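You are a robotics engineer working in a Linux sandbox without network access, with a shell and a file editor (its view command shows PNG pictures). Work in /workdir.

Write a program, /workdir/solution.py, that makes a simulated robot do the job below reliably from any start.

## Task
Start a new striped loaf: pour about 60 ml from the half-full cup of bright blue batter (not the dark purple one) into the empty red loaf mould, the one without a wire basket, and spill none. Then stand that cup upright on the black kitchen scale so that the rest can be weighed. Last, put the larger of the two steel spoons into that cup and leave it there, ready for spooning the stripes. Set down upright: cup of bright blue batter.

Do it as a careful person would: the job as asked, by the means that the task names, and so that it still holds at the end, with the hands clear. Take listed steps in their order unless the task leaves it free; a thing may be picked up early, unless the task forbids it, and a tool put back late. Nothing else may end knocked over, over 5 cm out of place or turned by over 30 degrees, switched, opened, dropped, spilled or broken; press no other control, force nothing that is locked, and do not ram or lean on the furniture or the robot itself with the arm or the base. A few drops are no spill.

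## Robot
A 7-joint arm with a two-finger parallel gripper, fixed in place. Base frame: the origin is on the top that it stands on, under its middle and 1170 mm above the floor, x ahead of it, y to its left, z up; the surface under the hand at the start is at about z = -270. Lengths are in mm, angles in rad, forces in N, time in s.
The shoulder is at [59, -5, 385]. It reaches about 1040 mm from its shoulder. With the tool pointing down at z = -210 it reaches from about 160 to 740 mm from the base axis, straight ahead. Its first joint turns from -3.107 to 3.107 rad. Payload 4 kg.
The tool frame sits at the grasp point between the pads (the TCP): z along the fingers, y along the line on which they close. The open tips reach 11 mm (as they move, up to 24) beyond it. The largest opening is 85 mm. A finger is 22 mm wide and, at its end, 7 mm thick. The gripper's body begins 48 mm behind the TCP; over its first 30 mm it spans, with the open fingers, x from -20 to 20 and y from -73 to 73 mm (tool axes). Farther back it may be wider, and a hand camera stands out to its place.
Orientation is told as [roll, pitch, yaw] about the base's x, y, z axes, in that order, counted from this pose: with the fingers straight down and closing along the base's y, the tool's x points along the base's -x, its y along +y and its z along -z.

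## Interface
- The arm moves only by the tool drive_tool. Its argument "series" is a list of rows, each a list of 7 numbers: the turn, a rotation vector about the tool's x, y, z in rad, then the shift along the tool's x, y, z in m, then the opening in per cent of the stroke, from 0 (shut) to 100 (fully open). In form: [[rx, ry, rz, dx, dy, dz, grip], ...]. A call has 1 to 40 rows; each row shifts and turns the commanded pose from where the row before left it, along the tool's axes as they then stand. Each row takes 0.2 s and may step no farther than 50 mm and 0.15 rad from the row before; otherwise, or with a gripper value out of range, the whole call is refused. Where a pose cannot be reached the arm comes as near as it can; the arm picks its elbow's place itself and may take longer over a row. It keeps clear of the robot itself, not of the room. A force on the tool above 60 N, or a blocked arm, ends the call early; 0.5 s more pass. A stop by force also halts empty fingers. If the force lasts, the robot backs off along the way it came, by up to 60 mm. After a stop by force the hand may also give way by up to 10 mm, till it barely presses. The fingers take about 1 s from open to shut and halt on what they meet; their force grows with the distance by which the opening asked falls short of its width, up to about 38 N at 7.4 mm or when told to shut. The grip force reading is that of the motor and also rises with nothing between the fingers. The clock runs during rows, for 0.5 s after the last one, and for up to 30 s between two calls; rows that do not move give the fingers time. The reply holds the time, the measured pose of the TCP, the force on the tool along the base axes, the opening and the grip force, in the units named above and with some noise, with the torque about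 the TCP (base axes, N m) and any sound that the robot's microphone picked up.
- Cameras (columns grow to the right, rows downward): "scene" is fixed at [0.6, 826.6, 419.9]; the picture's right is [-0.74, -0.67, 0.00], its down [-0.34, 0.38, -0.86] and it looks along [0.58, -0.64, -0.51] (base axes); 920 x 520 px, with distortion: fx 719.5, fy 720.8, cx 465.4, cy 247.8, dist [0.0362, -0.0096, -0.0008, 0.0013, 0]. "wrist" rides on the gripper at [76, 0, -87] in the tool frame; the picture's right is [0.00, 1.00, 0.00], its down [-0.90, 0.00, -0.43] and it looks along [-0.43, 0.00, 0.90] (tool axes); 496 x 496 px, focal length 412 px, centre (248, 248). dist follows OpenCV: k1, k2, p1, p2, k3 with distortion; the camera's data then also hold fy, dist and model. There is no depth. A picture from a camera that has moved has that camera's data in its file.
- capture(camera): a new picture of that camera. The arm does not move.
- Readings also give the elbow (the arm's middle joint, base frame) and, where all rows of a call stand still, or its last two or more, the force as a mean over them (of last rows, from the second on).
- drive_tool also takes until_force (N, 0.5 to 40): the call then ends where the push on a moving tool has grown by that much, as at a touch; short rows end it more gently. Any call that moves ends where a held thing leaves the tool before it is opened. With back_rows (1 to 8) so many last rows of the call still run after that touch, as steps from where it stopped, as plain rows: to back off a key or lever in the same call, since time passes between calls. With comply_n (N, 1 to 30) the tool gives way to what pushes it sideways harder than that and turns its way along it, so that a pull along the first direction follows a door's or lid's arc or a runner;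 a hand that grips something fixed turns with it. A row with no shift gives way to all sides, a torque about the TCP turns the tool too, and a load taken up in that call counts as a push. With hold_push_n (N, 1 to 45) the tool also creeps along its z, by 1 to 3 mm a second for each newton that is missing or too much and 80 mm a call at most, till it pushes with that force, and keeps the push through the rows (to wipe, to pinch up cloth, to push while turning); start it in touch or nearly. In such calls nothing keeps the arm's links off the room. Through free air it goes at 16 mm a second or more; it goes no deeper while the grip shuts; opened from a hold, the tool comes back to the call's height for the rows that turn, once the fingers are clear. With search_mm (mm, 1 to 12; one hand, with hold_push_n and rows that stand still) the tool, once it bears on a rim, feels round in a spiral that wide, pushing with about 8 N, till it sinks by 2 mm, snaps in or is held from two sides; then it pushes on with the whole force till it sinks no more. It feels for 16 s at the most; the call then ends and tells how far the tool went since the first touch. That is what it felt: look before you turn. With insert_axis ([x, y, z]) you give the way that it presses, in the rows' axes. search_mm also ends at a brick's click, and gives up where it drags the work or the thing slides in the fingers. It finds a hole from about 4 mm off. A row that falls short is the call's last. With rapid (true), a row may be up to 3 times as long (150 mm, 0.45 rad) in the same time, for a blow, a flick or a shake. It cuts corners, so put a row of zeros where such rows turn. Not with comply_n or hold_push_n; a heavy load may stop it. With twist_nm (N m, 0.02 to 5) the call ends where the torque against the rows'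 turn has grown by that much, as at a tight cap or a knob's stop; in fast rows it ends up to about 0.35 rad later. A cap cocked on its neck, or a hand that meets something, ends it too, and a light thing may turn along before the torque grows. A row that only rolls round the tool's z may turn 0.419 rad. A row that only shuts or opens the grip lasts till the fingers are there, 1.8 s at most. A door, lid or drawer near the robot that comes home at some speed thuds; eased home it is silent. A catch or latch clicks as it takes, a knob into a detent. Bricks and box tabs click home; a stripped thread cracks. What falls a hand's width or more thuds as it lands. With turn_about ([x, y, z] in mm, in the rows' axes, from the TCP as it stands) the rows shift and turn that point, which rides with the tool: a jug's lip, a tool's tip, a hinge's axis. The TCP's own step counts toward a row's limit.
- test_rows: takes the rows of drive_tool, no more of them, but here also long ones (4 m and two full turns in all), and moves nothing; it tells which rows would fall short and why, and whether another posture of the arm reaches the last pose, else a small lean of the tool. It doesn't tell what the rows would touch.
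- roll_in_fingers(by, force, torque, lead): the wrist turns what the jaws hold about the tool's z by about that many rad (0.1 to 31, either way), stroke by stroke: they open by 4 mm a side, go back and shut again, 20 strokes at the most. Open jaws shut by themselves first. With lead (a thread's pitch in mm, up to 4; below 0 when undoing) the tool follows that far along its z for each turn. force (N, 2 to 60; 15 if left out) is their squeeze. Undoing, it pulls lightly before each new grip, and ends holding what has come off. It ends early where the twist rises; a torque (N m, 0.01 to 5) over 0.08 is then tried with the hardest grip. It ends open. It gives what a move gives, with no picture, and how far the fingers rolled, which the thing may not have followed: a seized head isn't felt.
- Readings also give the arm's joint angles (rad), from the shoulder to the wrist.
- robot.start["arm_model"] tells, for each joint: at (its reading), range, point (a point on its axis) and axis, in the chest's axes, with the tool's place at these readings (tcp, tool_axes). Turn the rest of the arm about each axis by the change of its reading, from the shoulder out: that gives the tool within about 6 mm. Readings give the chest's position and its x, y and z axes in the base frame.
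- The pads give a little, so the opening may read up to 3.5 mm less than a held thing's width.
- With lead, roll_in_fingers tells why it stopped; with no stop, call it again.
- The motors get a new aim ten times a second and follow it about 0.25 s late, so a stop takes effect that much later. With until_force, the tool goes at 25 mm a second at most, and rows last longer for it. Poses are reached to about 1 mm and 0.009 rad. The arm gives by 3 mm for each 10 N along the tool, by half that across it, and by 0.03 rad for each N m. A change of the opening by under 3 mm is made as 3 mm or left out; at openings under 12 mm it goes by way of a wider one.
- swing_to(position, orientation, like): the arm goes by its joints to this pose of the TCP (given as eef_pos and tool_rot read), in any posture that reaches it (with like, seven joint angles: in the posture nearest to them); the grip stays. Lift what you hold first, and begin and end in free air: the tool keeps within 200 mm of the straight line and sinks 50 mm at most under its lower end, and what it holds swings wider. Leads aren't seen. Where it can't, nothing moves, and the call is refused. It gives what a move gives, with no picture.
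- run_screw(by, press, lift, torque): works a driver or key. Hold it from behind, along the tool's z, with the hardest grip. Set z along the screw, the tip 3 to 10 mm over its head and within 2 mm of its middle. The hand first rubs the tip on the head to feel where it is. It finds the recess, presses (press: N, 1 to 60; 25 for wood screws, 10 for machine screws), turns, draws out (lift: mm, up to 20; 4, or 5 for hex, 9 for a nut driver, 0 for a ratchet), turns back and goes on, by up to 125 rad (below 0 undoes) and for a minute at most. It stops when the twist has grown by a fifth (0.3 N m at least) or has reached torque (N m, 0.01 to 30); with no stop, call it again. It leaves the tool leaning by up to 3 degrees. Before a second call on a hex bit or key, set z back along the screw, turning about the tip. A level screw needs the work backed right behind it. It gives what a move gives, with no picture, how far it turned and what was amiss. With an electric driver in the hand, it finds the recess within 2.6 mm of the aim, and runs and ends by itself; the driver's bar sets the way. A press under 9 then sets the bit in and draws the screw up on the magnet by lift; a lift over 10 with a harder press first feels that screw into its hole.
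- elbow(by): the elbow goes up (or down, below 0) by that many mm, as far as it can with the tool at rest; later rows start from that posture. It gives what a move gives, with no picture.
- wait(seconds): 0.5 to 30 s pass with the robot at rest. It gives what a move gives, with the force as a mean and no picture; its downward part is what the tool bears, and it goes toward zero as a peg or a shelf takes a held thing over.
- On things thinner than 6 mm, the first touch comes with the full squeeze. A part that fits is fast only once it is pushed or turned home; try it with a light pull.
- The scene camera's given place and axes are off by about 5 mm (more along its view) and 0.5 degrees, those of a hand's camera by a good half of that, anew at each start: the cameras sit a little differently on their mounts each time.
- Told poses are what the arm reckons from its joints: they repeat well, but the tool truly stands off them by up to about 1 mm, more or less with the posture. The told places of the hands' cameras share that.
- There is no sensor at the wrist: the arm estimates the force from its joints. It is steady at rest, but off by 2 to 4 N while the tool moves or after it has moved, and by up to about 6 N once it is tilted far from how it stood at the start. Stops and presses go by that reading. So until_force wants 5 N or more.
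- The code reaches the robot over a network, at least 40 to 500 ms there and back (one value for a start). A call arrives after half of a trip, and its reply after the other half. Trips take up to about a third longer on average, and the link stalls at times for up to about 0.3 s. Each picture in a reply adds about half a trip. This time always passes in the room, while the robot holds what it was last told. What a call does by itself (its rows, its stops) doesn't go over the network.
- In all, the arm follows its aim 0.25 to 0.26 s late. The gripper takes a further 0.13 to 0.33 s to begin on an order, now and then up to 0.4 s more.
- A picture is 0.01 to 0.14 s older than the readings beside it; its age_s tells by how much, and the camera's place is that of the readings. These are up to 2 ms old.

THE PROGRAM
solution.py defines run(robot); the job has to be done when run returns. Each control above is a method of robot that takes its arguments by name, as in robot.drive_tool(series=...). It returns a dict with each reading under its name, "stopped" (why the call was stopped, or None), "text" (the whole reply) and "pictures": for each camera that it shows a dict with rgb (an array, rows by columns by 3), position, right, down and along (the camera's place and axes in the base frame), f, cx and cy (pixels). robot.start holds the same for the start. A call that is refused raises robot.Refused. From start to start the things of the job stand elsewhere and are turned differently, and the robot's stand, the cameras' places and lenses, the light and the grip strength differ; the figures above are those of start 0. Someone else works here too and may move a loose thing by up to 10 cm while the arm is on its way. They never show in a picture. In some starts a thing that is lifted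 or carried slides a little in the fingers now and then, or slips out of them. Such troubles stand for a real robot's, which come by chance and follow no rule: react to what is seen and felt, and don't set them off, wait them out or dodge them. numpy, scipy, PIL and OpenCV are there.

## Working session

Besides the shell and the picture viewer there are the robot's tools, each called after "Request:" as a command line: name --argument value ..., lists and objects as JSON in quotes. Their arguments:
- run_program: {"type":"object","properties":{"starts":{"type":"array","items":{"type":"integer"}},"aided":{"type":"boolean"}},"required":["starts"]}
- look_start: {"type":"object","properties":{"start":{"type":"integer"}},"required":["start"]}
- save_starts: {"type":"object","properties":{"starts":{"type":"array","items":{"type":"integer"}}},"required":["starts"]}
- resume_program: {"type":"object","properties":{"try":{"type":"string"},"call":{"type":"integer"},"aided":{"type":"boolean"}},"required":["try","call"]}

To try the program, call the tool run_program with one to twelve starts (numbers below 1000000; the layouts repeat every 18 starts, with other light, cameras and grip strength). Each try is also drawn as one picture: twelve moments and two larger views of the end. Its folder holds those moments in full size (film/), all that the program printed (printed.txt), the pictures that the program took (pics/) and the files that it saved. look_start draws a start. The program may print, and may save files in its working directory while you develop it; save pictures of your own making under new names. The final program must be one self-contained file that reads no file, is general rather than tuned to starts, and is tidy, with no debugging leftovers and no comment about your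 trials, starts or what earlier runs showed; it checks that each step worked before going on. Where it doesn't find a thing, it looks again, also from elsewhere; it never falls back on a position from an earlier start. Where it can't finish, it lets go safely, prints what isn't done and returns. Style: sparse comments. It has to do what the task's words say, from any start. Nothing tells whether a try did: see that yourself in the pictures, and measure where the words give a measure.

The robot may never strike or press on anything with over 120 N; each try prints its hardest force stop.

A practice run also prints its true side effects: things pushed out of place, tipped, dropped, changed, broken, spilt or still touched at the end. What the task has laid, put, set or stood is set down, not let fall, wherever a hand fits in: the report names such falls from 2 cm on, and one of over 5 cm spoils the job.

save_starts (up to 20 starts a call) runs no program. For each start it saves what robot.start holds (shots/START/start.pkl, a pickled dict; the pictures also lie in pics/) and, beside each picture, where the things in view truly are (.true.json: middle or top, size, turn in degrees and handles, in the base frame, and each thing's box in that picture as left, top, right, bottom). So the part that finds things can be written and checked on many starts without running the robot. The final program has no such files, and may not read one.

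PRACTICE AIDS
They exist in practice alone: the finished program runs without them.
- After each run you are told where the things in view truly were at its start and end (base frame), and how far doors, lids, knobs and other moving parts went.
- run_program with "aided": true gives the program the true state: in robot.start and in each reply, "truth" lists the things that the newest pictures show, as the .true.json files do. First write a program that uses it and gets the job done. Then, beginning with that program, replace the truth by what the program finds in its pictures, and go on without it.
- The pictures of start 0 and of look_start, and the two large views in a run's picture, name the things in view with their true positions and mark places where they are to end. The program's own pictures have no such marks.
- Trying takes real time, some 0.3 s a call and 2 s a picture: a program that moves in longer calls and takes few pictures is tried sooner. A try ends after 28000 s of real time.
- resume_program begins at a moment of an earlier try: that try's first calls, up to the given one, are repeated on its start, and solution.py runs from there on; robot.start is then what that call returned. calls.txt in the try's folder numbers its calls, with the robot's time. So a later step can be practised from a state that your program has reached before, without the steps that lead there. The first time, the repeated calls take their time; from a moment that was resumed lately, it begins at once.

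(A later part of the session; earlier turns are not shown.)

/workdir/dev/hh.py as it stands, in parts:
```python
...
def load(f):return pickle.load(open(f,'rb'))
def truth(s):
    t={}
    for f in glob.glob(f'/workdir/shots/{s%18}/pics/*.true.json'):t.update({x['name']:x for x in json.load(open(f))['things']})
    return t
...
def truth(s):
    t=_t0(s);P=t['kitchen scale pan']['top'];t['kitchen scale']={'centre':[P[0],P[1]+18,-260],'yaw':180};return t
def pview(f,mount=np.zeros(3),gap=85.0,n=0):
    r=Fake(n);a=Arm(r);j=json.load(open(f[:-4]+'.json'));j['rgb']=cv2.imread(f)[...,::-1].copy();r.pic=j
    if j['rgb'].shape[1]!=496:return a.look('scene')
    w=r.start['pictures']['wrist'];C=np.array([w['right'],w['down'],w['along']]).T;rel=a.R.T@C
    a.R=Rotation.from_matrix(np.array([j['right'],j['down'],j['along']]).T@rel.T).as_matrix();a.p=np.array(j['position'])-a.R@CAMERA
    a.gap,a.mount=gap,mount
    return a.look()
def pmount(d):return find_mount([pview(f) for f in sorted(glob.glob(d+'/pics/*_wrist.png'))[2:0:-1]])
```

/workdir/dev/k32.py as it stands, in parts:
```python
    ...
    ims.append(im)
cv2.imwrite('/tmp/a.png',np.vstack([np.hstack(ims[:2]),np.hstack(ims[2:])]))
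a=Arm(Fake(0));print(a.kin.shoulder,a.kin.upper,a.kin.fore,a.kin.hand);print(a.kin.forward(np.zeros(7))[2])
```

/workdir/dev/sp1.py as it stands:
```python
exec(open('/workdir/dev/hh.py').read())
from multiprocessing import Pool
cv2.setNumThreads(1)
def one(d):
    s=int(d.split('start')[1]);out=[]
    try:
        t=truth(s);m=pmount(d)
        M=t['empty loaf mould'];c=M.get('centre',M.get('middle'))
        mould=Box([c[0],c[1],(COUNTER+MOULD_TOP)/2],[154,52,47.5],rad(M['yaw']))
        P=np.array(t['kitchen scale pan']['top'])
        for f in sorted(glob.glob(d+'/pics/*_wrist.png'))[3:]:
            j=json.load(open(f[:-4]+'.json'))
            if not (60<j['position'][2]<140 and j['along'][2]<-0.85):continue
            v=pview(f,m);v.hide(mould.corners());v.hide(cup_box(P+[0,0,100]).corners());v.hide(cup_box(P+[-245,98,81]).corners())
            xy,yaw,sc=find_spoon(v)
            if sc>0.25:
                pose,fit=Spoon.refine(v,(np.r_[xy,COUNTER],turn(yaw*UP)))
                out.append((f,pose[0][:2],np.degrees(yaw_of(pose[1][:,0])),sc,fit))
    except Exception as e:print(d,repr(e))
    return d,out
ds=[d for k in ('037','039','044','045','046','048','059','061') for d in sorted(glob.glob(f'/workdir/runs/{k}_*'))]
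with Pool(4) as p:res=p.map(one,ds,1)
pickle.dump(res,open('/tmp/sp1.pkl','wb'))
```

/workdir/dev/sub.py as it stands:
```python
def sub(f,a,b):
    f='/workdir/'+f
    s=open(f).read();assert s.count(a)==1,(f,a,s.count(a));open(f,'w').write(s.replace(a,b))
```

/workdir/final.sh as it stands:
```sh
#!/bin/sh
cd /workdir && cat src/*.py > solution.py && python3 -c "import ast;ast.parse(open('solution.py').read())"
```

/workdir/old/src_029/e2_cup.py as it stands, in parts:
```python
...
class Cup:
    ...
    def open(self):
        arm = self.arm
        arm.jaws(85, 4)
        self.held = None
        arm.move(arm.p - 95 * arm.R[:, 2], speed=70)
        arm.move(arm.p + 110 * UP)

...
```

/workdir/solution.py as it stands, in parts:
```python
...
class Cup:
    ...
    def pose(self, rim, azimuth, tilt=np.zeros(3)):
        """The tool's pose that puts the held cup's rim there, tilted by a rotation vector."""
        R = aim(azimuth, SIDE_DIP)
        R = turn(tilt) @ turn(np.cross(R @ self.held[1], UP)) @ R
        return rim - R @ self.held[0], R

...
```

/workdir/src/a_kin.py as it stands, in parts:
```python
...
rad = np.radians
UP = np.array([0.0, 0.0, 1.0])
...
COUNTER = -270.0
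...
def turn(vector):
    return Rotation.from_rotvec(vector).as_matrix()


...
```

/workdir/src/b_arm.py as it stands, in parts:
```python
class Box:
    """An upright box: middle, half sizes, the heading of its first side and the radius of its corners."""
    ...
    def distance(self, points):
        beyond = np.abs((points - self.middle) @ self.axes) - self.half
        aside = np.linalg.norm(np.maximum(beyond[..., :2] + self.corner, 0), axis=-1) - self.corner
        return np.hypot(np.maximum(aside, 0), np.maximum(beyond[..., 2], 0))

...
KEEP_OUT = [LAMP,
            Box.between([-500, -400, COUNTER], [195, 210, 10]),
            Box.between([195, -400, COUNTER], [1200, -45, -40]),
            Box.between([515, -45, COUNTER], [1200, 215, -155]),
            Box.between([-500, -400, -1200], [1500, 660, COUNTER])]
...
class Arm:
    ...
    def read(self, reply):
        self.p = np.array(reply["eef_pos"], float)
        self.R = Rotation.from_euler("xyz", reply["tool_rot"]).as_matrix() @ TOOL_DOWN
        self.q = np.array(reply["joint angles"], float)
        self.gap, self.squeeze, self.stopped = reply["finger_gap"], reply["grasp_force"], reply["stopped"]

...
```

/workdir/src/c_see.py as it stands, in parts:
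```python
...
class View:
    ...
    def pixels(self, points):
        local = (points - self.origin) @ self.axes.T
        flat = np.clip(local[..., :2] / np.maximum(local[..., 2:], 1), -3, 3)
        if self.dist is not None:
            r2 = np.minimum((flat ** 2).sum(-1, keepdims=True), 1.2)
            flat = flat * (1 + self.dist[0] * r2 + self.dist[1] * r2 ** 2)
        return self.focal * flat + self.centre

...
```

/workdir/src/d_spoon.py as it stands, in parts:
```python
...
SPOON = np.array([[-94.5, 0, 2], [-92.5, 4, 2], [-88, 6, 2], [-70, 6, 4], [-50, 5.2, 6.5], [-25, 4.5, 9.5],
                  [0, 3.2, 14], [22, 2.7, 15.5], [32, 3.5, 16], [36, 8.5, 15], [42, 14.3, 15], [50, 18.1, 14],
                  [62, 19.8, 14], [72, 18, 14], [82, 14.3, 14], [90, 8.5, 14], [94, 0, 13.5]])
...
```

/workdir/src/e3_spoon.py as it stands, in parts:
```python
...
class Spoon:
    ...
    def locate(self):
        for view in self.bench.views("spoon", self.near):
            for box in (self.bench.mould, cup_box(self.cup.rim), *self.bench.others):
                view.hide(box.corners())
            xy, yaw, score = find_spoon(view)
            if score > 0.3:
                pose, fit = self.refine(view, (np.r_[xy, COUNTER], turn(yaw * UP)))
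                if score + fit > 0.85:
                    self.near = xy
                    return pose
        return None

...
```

```bash
cd /workdir; cat > /tmp/t.py <<'E'
exec(open('/workdir/dev/hh.py').read())
res=load('/tmp/sp1.pkl');T=[];F=[]
for d,out in res:
    s=int(d.split('start')[1]);t=truth(s)['spoon'];c=np.array(t['centre'][:2])
    for f,xy,yaw,sc,fit in out:
        ok=np.linalg.norm(xy-c)<10 and abs((yaw-t['yaw']+180)%360-180)<8
        (T if ok else F).append((sc+fit,sc,fit,f,xy,yaw))
print(len(T),len(F))
print('true',np.percentile([t[0] for t in T],[0,2,5,10,25,50]))
low=[x for x in sorted(F,key=lambda x:-x[0]) if 0.55<x[0]<0.95]
print(len(low))
ims=[]
for i,(tot,sc,fit,f,xy,yaw) in enumerate(low[:70]):
    print(i,f[14:],round(tot,2),round(sc,2),round(fit,2),xy.round(),round(yaw))
    v=pview(f,pmount(os.path.dirname(os.path.dirname(f))));im=cv2.imread(f)
    o=np.vstack([SPOON,SPOON[::-1]*[1,-1,1]])@turn(rad(yaw)*UP).T+np.r_[xy,COUNTER]
    cv2.polylines(im,[v.pixels(o).astype(np.int32)],True,(0,255,0),1)
    im=cv2.resize(im,(200,200),interpolation=cv2.INTER_AREA);cv2.putText(im,f'{i} {tot:.2f}',(3,16),0,.55,(0,255,255),2);ims.append(im)
while len(ims)%10: ims.append(0*ims[0])
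cv2.imwrite('/tmp/a.png',np.vstack([np.hstack(ims[i:i+10]) for i in range(0,len(ims),10)]))
E
python3 /tmp/t.py
```

```text
19 30
true [0.69 0.7  0.71 0.74 0.77 0.88]
4
0 039_start126/pics/099_wrist.png 0.7 0.39 0.31 [675. 526.] -158
1 048_start162/pics/100_wrist.png 0.64 0.32 0.32 [665. 521.] -154
2 048_start161/pics/098_wrist.png 0.56 0.27 0.29 [711. 442.] 168
3 059_start17/pics/099_wrist.png 0.55 0.26 0.3 [712. 440.] 167
```

View /tmp/a.png

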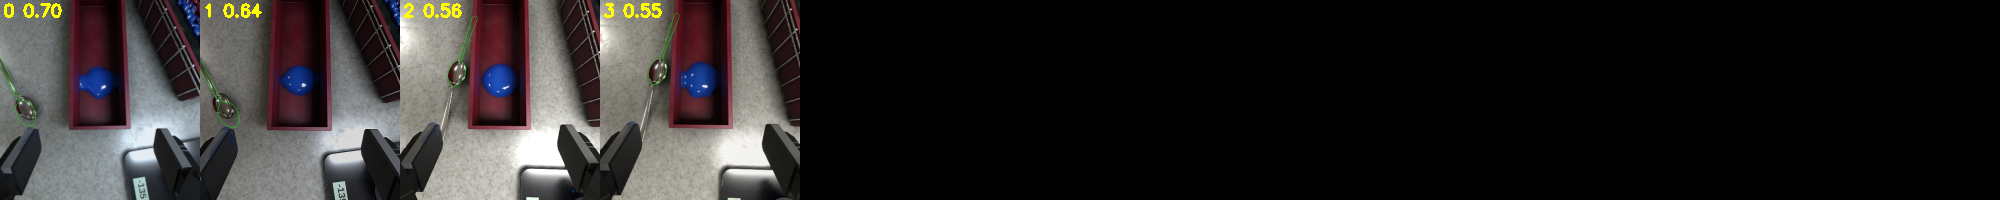

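```bash
cd /workdir; python3 - <<'E'
import json,glob
for f in sorted(glob.glob('/workdir/runs/061_start900192/pics/*wrist.json')):
    j=json.load(open(f));print(f[-14:-11],round(j['position'][2]),round(j['along'][2],2),end=' | ')
E
sed -i "s/60<j\['position'\]\[2\]<140 and j\['along'\]\[2\]<-0.85/100<j['position'][2]<200 and j['along'][2]<-0.8/; s/Pool(4)/Pool(2)/" dev/sp1.py; time OMP_NUM_THREADS=1 python3 dev/sp1.py; python3 /tmp/t.py
```

```text
000 253 -0.9 | 002 253 -0.9 | 007 123 -0.62 | 011 144 -0.99 | 014 144 -0.99 | 018 144 -0.99 | 020 144 -0.99 | 022 144 -0.99 | 030 -72 -0.74 | 032 -90 -0.74 | 035 -110 -0.74 | 038 -110 -0.73 | 041 -95 -0.73 | 059 25 -0.77 | 062 13 -0.72 | 068 -44 -0.45 | 084 25 -0.76 | 097 -66 -0.77 | 106 144 -0.99 | 109 102 -0.99 | 111 145 -0.99 | 120 -83 -0.94 | 126 144 -0.99 | 129 143 -0.99 | 132 144 -0.99 | 134 144 -0.99 | 138 144 -0.99 | 141 144 -0.99 | 144 144 -0.99 | 146 143 -0.99 | 150 144 -0.99 | 152 144 -0.99 | 154 144 -0.99 | 
Still running in the background as job /tmp/bash_jobs.1000/fa56154f968c (pid 17300).
```

```bash
cd /workdir; tail -n +2 /tmp/bash_jobs.1000/fa56154f968c/stdout; cat /tmp/bash_jobs.1000/fa56154f968c/stderr
```

```text
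true [0.63 0.72 0.77 0.85 0.96 1.06]
245
0 045_start141/pics/162_wrist.png 0.94 0.61 0.33 [345. 510.] 67
1 045_start141/pics/180_wrist.png 0.93 0.66 0.26 [281. 541.] 78
2 044_start117/pics/111_wrist.png 0.92 0.37 0.55 [316. 330.] 109
3 044_start134/pics/112_wrist.png 0.92 0.4 0.52 [401. 396.] 95
4 046_start151/pics/112_wrist.png 0.91 0.62 0.29 [544. 520.] -136
5 044_start135/pics/174_wrist.png 0.91 0.32 0.59 [348. 390.] 102
6 039_start134/pics/160_wrist.png 0.87 0.45 0.42 [245. 237.] 150
7 046_start149/pics/253_wrist.png 0.87 0.5 0.37 [297. 410.] 53
8 046_start149/pics/280_wrist.png 0.86 0.48 0.38 [410. 497.] 56
9 046_start149/pics/278_wrist.png 0.85 0.5 0.35 [405. 491.] 57
10 044_start117/pics/140_wrist.png 0.85 0.32 0.53 [371. 423.] 112
11 039_start134/pics/188_wrist.png 0.84 0.44 0.4 [240. 240.] 149
12 044_start135/pics/031_wrist.png 0.84 0.41 0.43 [435. 361.] -1
13 061_start900192/pics/138_wrist.png 0.84 0.49 0.35 [582. 491.] 0
14 061_start900192/pics/129_wrist.png 0.82 0.46 0.37 [583. 491.] -2
15 061_start900192/pics/132_wrist.png 0.82 0.45 0.37 [583. 492.] -3
16 044_start117/pics/031_wrist.png 0.82 0.43 0.39 [429. 360.] 1
17 046_start153/pics/028_wrist.png 0.82 0.42 0.39 [ 94. 202.] 177
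18 048_start171/pics/027_wrist.png 0.81 0.44 0.38 [ 99. 200.] 179
19 046_start149/pics/242_wrist.png 0.81 0.48 0.33 [301. 415.] 50
20 045_start141/pics/203_wrist.png 0.81 0.53 0.27 [322. 523.] 84
21 044_start134/pics/101_wrist.png 0.8 0.34 0.46 [402. 394.] 96
22 046_start158/pics/191_wrist.png 0.76 0.42 0.34 [430. 312.] -3
23 061_start900192/pics/146_wrist.png 0.75 0.38 0.37 [584. 490.] -2
24 044_start120/pics/120_wrist.png 0.74 0.39 0.35 [435. 308.] -1
25 044_start134/pics/096_wrist.png 0.73 0.34 0.39 [403. 396.] 96
26 044_start133/pics/153_wrist.png 0.73 0.4 0.32 [393. 309.] -3
27 046_start158/pics/200_wrist.png 0.72 0.35 0.37 [333. 231.] 90
28 046_start158/pics/027_wrist.png 0.72 0.35 0.37 [503. 440.] 89
29 048_start161/pics/025_wrist.png 0.72 0.35 0.37 [285. 238.] 90
30 044_start128/pics/126_wrist.png 0.71 0.39 0.32 [437. 310.] -1
31 046_start158/pics/204_wrist.png 0.71 0.3 0.41 [335. 235.] 88
32 044_start134/pics/026_wrist.png 0.71 0.35 0.35 [284. 291.] 92
33 044_start135/pics/131_wrist.png 0.71 0.36 0.35 [338. 255.] -91
34 044_start117/pics/022_wrist.png 0.7 0.33 0.38 [337. 251.] -91
35 039_start129/pics/197_wrist.png 0.7 0.39 0.31 [438. 308.] -2
36 061_start900192/pics/152_wrist.png 0.7 0.35 0.35 [336. 228.] 90
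37 037_start124/pics/025_wrist.png 0.7 0.33 0.37 [282. 238.] 91
38 039_start126/pics/099_wrist.png 0.7 0.39 0.31 [675. 526.] -158
39 037_start117/pics/023_wrist.png 0.7 0.32 0.38 [336. 250.] -92
40 039_start129/pics/206_wrist.png 0.69 0.34 0.35 [334. 242.] 91
41 044_start135/pics/136_wrist.png 0.69 0.34 0.35 [506. 240.] 87
42 045_start143/pics/028_wrist.png 0.69 0.34 0.35 [285. 231.] 90
43 039_start134/pics/012_wrist.png 0.69 0.41 0.28 [966. 353.] -138
44 039_start135/pics/022_wrist.png 0.69 0.31 0.38 [339. 250.] -91
45 046_start149/pics/034_wrist.png 0.68 0.3 0.38 [333. 235.] 91
46 044_start135/pics/022_wrist.png 0.68 0.31 0.37 [339. 251.] -90
47 044_start120/pics/118_wrist.png 0.68 0.37 0.3 [373. 294.] 74
48 048_start163/pics/013_wrist.png 0.67 0.41 0.26 [958. 344.] -140
49 039_start133/pics/027_wrist.png 0.67 0.35 0.33 [287. 231.] 90
50 045_start147/pics/027_wrist.png 0.67 0.31 0.37 [336. 240.] 91
51 044_start134/pics/109_wrist.png 0.67 0.35 0.32 [405. 395.] 98
52 059_start16/pics/025_wrist.png 0.67 0.32 0.36 [286. 232.] 90
53 061_start900047/pics/020_wrist.png 0.67 0.35 0.32 [453. 245.] 89
54 039_start130/pics/024_wrist.png 0.67 0.25 0.42 [560. 334.] 103
55 059_start900047/pics/020_wrist.png 0.67 0.34 0.33 [453. 245.] 89
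56 061_start900192/pics/134_wrist.png 0.67 0.4 0.27 [582. 490.] -2
57 045_start146/pics/026_wrist.png 0.67 0.3 0.37 [337. 236.] 89
58 046_start155/pics/023_wrist.png 0.67 0.36 0.31 [454. 248.] 89
59 044_start133/pics/165_wrist.png 0.67 0.35 0.32 [286. 237.] 88
60 044_start134/pics/012_wrist.png 0.67 0.41 0.26 [966. 354.] -140
61 045_start145/pics/011_wrist.png 0.67 0.39 0.27 [962. 346.] -141
62 039_start126/pics/026_wrist.png 0.67 0.3 0.37 [335. 243.] 89
63 048_start170/pics/026_wrist.png 0.67 0.39 0.27 [234. 279.] 91
64 039_start129/pics/025_wrist.png 0.66 0.3 0.36 [334. 236.] 89
65 059_start160/pics/019_wrist.png 0.66 0.36 0.3 [454. 241.] 92
66 045_start141/pics/026_wrist.png 0.66 0.3 0.36 [334. 235.] 91
67 048_start170/pics/018_wrist.png 0.66 0.39 0.27 [971. 355.] -140
68 048_start170/pics/233_wrist.png 0.66 0.35 0.31 [455. 279.] 91
69 048_start160/pics/019_wrist.png 0.66 0.36 0.3 [454. 241.] 91

real	22m57.645s
user	43m14.907s
sys	1m14.492s
```

View /tmp/a.png

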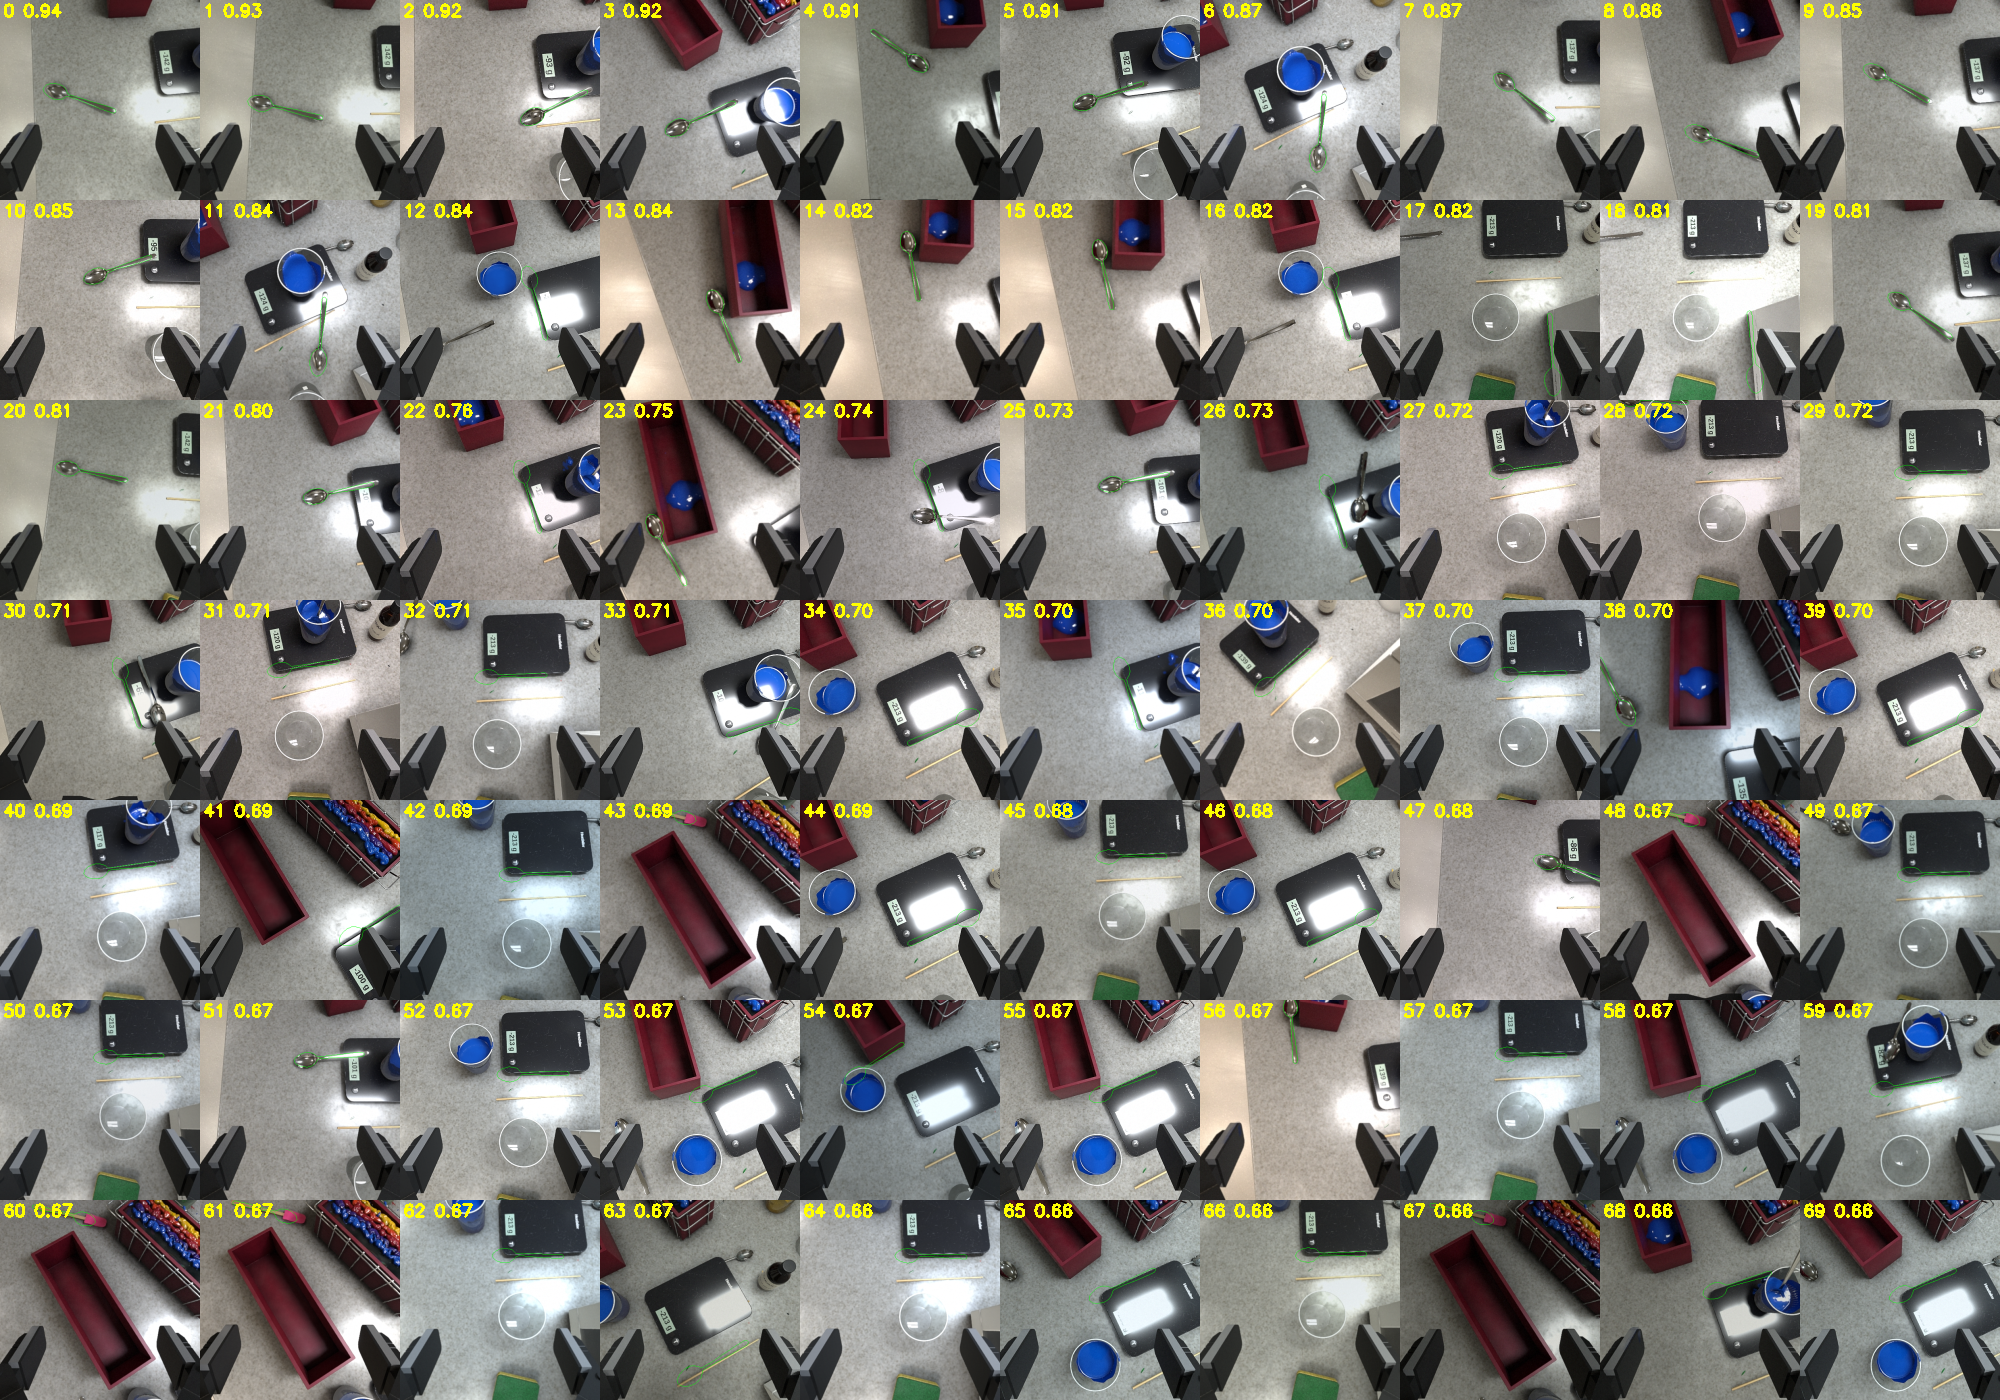

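```bash
cd /workdir; cat > /tmp/t2.py <<'E'
exec(open('/workdir/dev/hh.py').read())
res=load('/tmp/sp1.pkl');L=[];T=[]
for d,out in res:
    s=int(d.split('start')[1]);t=truth(s);c=np.array(t['spoon']['centre'][:2])
    scale=Box(t['kitchen scale']['centre'],[85,110,9.5])
    for f,xy,yaw,sc,fit in out:
        ok=np.linalg.norm(xy-c)<10 and abs((yaw-t['spoon']['yaw']+180)%360-180)<8
        dist=min(b.distance(np.r_[xy,COUNTER]) for b in (scale,*KEEP_OUT[:-1]))
        if ok:T.append((sc+fit,dist))
        elif sc>0.3 and 0.6<sc+fit<0.86 and dist>12:L.append((round(sc+fit,2),round(dist),f[14:],xy.round(),round(yaw)))
for l in sorted(L,key=lambda l:-l[0]):print(*l)
T=np.array(T);print(len(T),(T[:,0]>.85).mean(),(T[:,0]>.72).mean(),T[:,1].min())
E
python3 /tmp/t2.py
```

```text
0.85 63 044_start117/pics/140_wrist.png [371. 423.] 112
0.85 181 046_start149/pics/278_wrist.png [405. 491.] 57
0.84 45 039_start134/pics/188_wrist.png [240. 240.] 149
0.84 197 061_start900192/pics/138_wrist.png [582. 491.] 0
0.82 197 061_start900192/pics/129_wrist.png [583. 491.] -2
0.82 198 061_start900192/pics/132_wrist.png [583. 492.] -3
0.81 214 045_start141/pics/203_wrist.png [322. 523.] 84
0.81 110 046_start149/pics/242_wrist.png [301. 415.] 50
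0.8 34 044_start134/pics/101_wrist.png [402. 394.] 96
0.75 196 061_start900192/pics/146_wrist.png [584. 490.] -2
0.73 36 044_start134/pics/096_wrist.png [403. 396.] 96
0.72 130 046_start158/pics/027_wrist.png [503. 440.] 89
0.7 275 039_start126/pics/099_wrist.png [675. 526.] -158
0.69 138 039_start134/pics/012_wrist.png [966. 353.] -138
0.67 139 044_start134/pics/012_wrist.png [966. 354.] -140
0.67 35 044_start134/pics/109_wrist.png [405. 395.] 98
0.67 131 045_start145/pics/011_wrist.png [962. 346.] -141
0.67 129 048_start163/pics/013_wrist.png [958. 344.] -140
0.67 51 048_start170/pics/026_wrist.png [234. 279.] 91
0.67 196 061_start900192/pics/134_wrist.png [582. 490.] -2
0.66 140 048_start170/pics/018_wrist.png [971. 355.] -140
0.65 137 039_start127/pics/014_wrist.png [952. 352.] -135
0.65 53 048_start163/pics/021_wrist.png [232. 284.] 91
0.64 53 039_start134/pics/020_wrist.png [232. 281.] 91
0.64 53 044_start134/pics/020_wrist.png [232. 281.] 91
0.64 264 048_start162/pics/100_wrist.png [665. 521.] -154
0.64 52 048_start170/pics/248_wrist.png [233. 281.] 92
0.63 54 039_start127/pics/022_wrist.png [231. 286.] 91
0.63 53 039_start135/pics/095_wrist.png [282. 260.] -90
0.63 53 045_start145/pics/018_wrist.png [232. 289.] 93
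0.63 59 046_start149/pics/149_wrist.png [280. 331.] 89
0.63 56 046_start158/pics/146_wrist.png [279. 250.] 94
0.62 201 044_start133/pics/027_wrist.png [452. 511.] -117
0.62 66 044_start135/pics/025_wrist.png [269. 261.] -88
0.62 53 044_start135/pics/070_wrist.png [282. 259.] -90
0.62 133 046_start152/pics/012_wrist.png [960. 348.] -140
0.62 62 046_start153/pics/022_wrist.png [273. 262.] -89
0.62 54 048_start169/pics/018_wrist.png [231. 257.] 90
0.62 62 048_start170/pics/218_wrist.png [223. 267.] -88
0.62 270 059_start16/pics/028_wrist.png [646. 500.] -166
0.62 53 061_start900295/pics/017_wrist.png [232. 255.] 92
0.61 54 037_start124/pics/019_wrist.png [231. 260.] 92
0.61 66 039_start135/pics/026_wrist.png [269. 297.] 88
0.61 52 045_start137/pics/021_wrist.png [225. 253.] 89
0.61 65 046_start159/pics/028_wrist.png [270. 253.] 92
0.61 53 046_start159/pics/094_wrist.png [282. 252.] 92
0.61 54 048_start162/pics/098_wrist.png [281. 249.] 93
0.6 62 048_start170/pics/152_wrist.png [223. 266.] -87
0.6 54 059_start900047/pics/018_wrist.png [231. 257.] 91
263 0.9011406844106464 0.973384030418251 122.7045627581362
```

```bash
cd /workdir; python3 - <<'E'
exec(open('dev/sub.py').read())
sub('src/e3_spoon.py','''                if score + fit > 0.85:
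''','''                # The edges of the scale and of the furniture look much like a handle.
                apart = min(box.distance(pose[0]) for box in (self.bench.scale, *KEEP_OUT[:-1]))
                if score + fit > (0.74 if apart > 25 else 0.85):
''')
E
./final.sh; awk 'length>120' solution.py; md5sum solution.py
```

```text
ff2fa6e52d52cdfc423e832b01ec4860  solution.py
```

Request:
run_program --starts '[900192]'

```text
start 900192: the program ran to its end; ended at 233 s after 118 calls; force stops 0; side effects: none; picture: runs/062_start900192/film.png
truly, at the start (base frame, mm): cup of blue batter middle [387.0, 384.0, -220.0], turned -157.0 degrees; empty loaf mould middle [723.0, 378.0, -222.0], turned -17.0 degrees; kitchen scale pan top [420.0, 182.0, -251.0], turned 180.0 degrees; spoon middle [541.0, 535.0, -261.0], turned -2.0 degrees; alcohol spray trigger middle [454.0, -150.0, -90.0], turned to -0.0 degrees (shut 0.0, open 20.0); lid middle [390.0, 20.0, -161.0], turned 170.0 degrees; bottle of patchouli oil middle [390.0, 20.0, -213.0], turned 170.0 degrees; alcohol spray middle [428.0, -135.0, -158.0], turned 150.0 degrees; teaspoon middle [485.0, 79.0, -263.0], turned -99.0 degrees; rainbow soap loaf middle [750.0, 134.0, -218.0]; wire basket middle [752.0, 135.0, -213.0], turned -169.0 degrees; cup of yellow batter middle [570.0, -125.0, -220.0], turned -175.0 degrees; loaf mould middle [750.0, 135.0, -217.0], turned -169.0 degrees
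truly, at the end (base frame, mm): cup of blue batter middle [418.0, 186.0, -201.0], turned 174.0 degrees; empty loaf mould middle [723.0, 378.0, -222.0], turned -17.0 degrees; kitchen scale pan top [420.0, 182.0, -251.0], turned 180.0 degrees; spoon middle [432.0, 154.0, -163.0], turned 113.0 degrees; lid middle [390.0, 20.0, -161.0], turned 170.0 degrees; kitchen scale middle [420.0, 200.0, -260.0], turned 180.0 degrees; kitchen scale tare button middle [365.0, 286.0, -251.0], slid to -0.0 (shut 0.0, open 2.0); bottle of patchouli oil middle [390.0, 20.0, -213.0], turned 170.0 degrees; teaspoon middle [485.0, 79.0, -263.0], turned -100.0 degrees; swirl stick middle [275.0, 220.0, -267.0], turned -89.0 degrees; empty mixing cup middle [175.0, 280.0, -220.0], turned 180.0 degrees; alcohol spray trigger middle [454.0, -150.0, -90.0], turned to -0.0 degrees (shut 0.0, open 20.0); alcohol spray middle [428.0, -135.0, -158.0], turned 150.0 degrees; kitchen roll middle [280.0, -150.0, -155.0], turned 180.0 degrees; wire basket middle [752.0, 135.0, -213.0], turned -169.0 degrees; rainbow soap loaf middle [750.0, 134.0, -218.0]
truly, parts that move: alcohol spray trigger turns from 0 (shut) to 20 (open) degrees: -0 at the start, -0 to -0 on the way, -0 at the end; kitchen scale tare button slides from 0 (shut) to 2 (open) mm: -0 at the start, -0 to -0 on the way, -0 at the end; microwave door turns from 0 (shut) to 100 (open) degrees: 0 at the start, 0 to 0 on the way, 0 at the end
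Done.
```

```bash
cd /workdir; cp solution.py old/solution_063.py; cp -r src old/src_063; ls runs | sed 's/.*start//' | sort -n | uniq | awk '$1>=170 && $1<900000' | tr '\n' ' '
```

```text
170 171 
```

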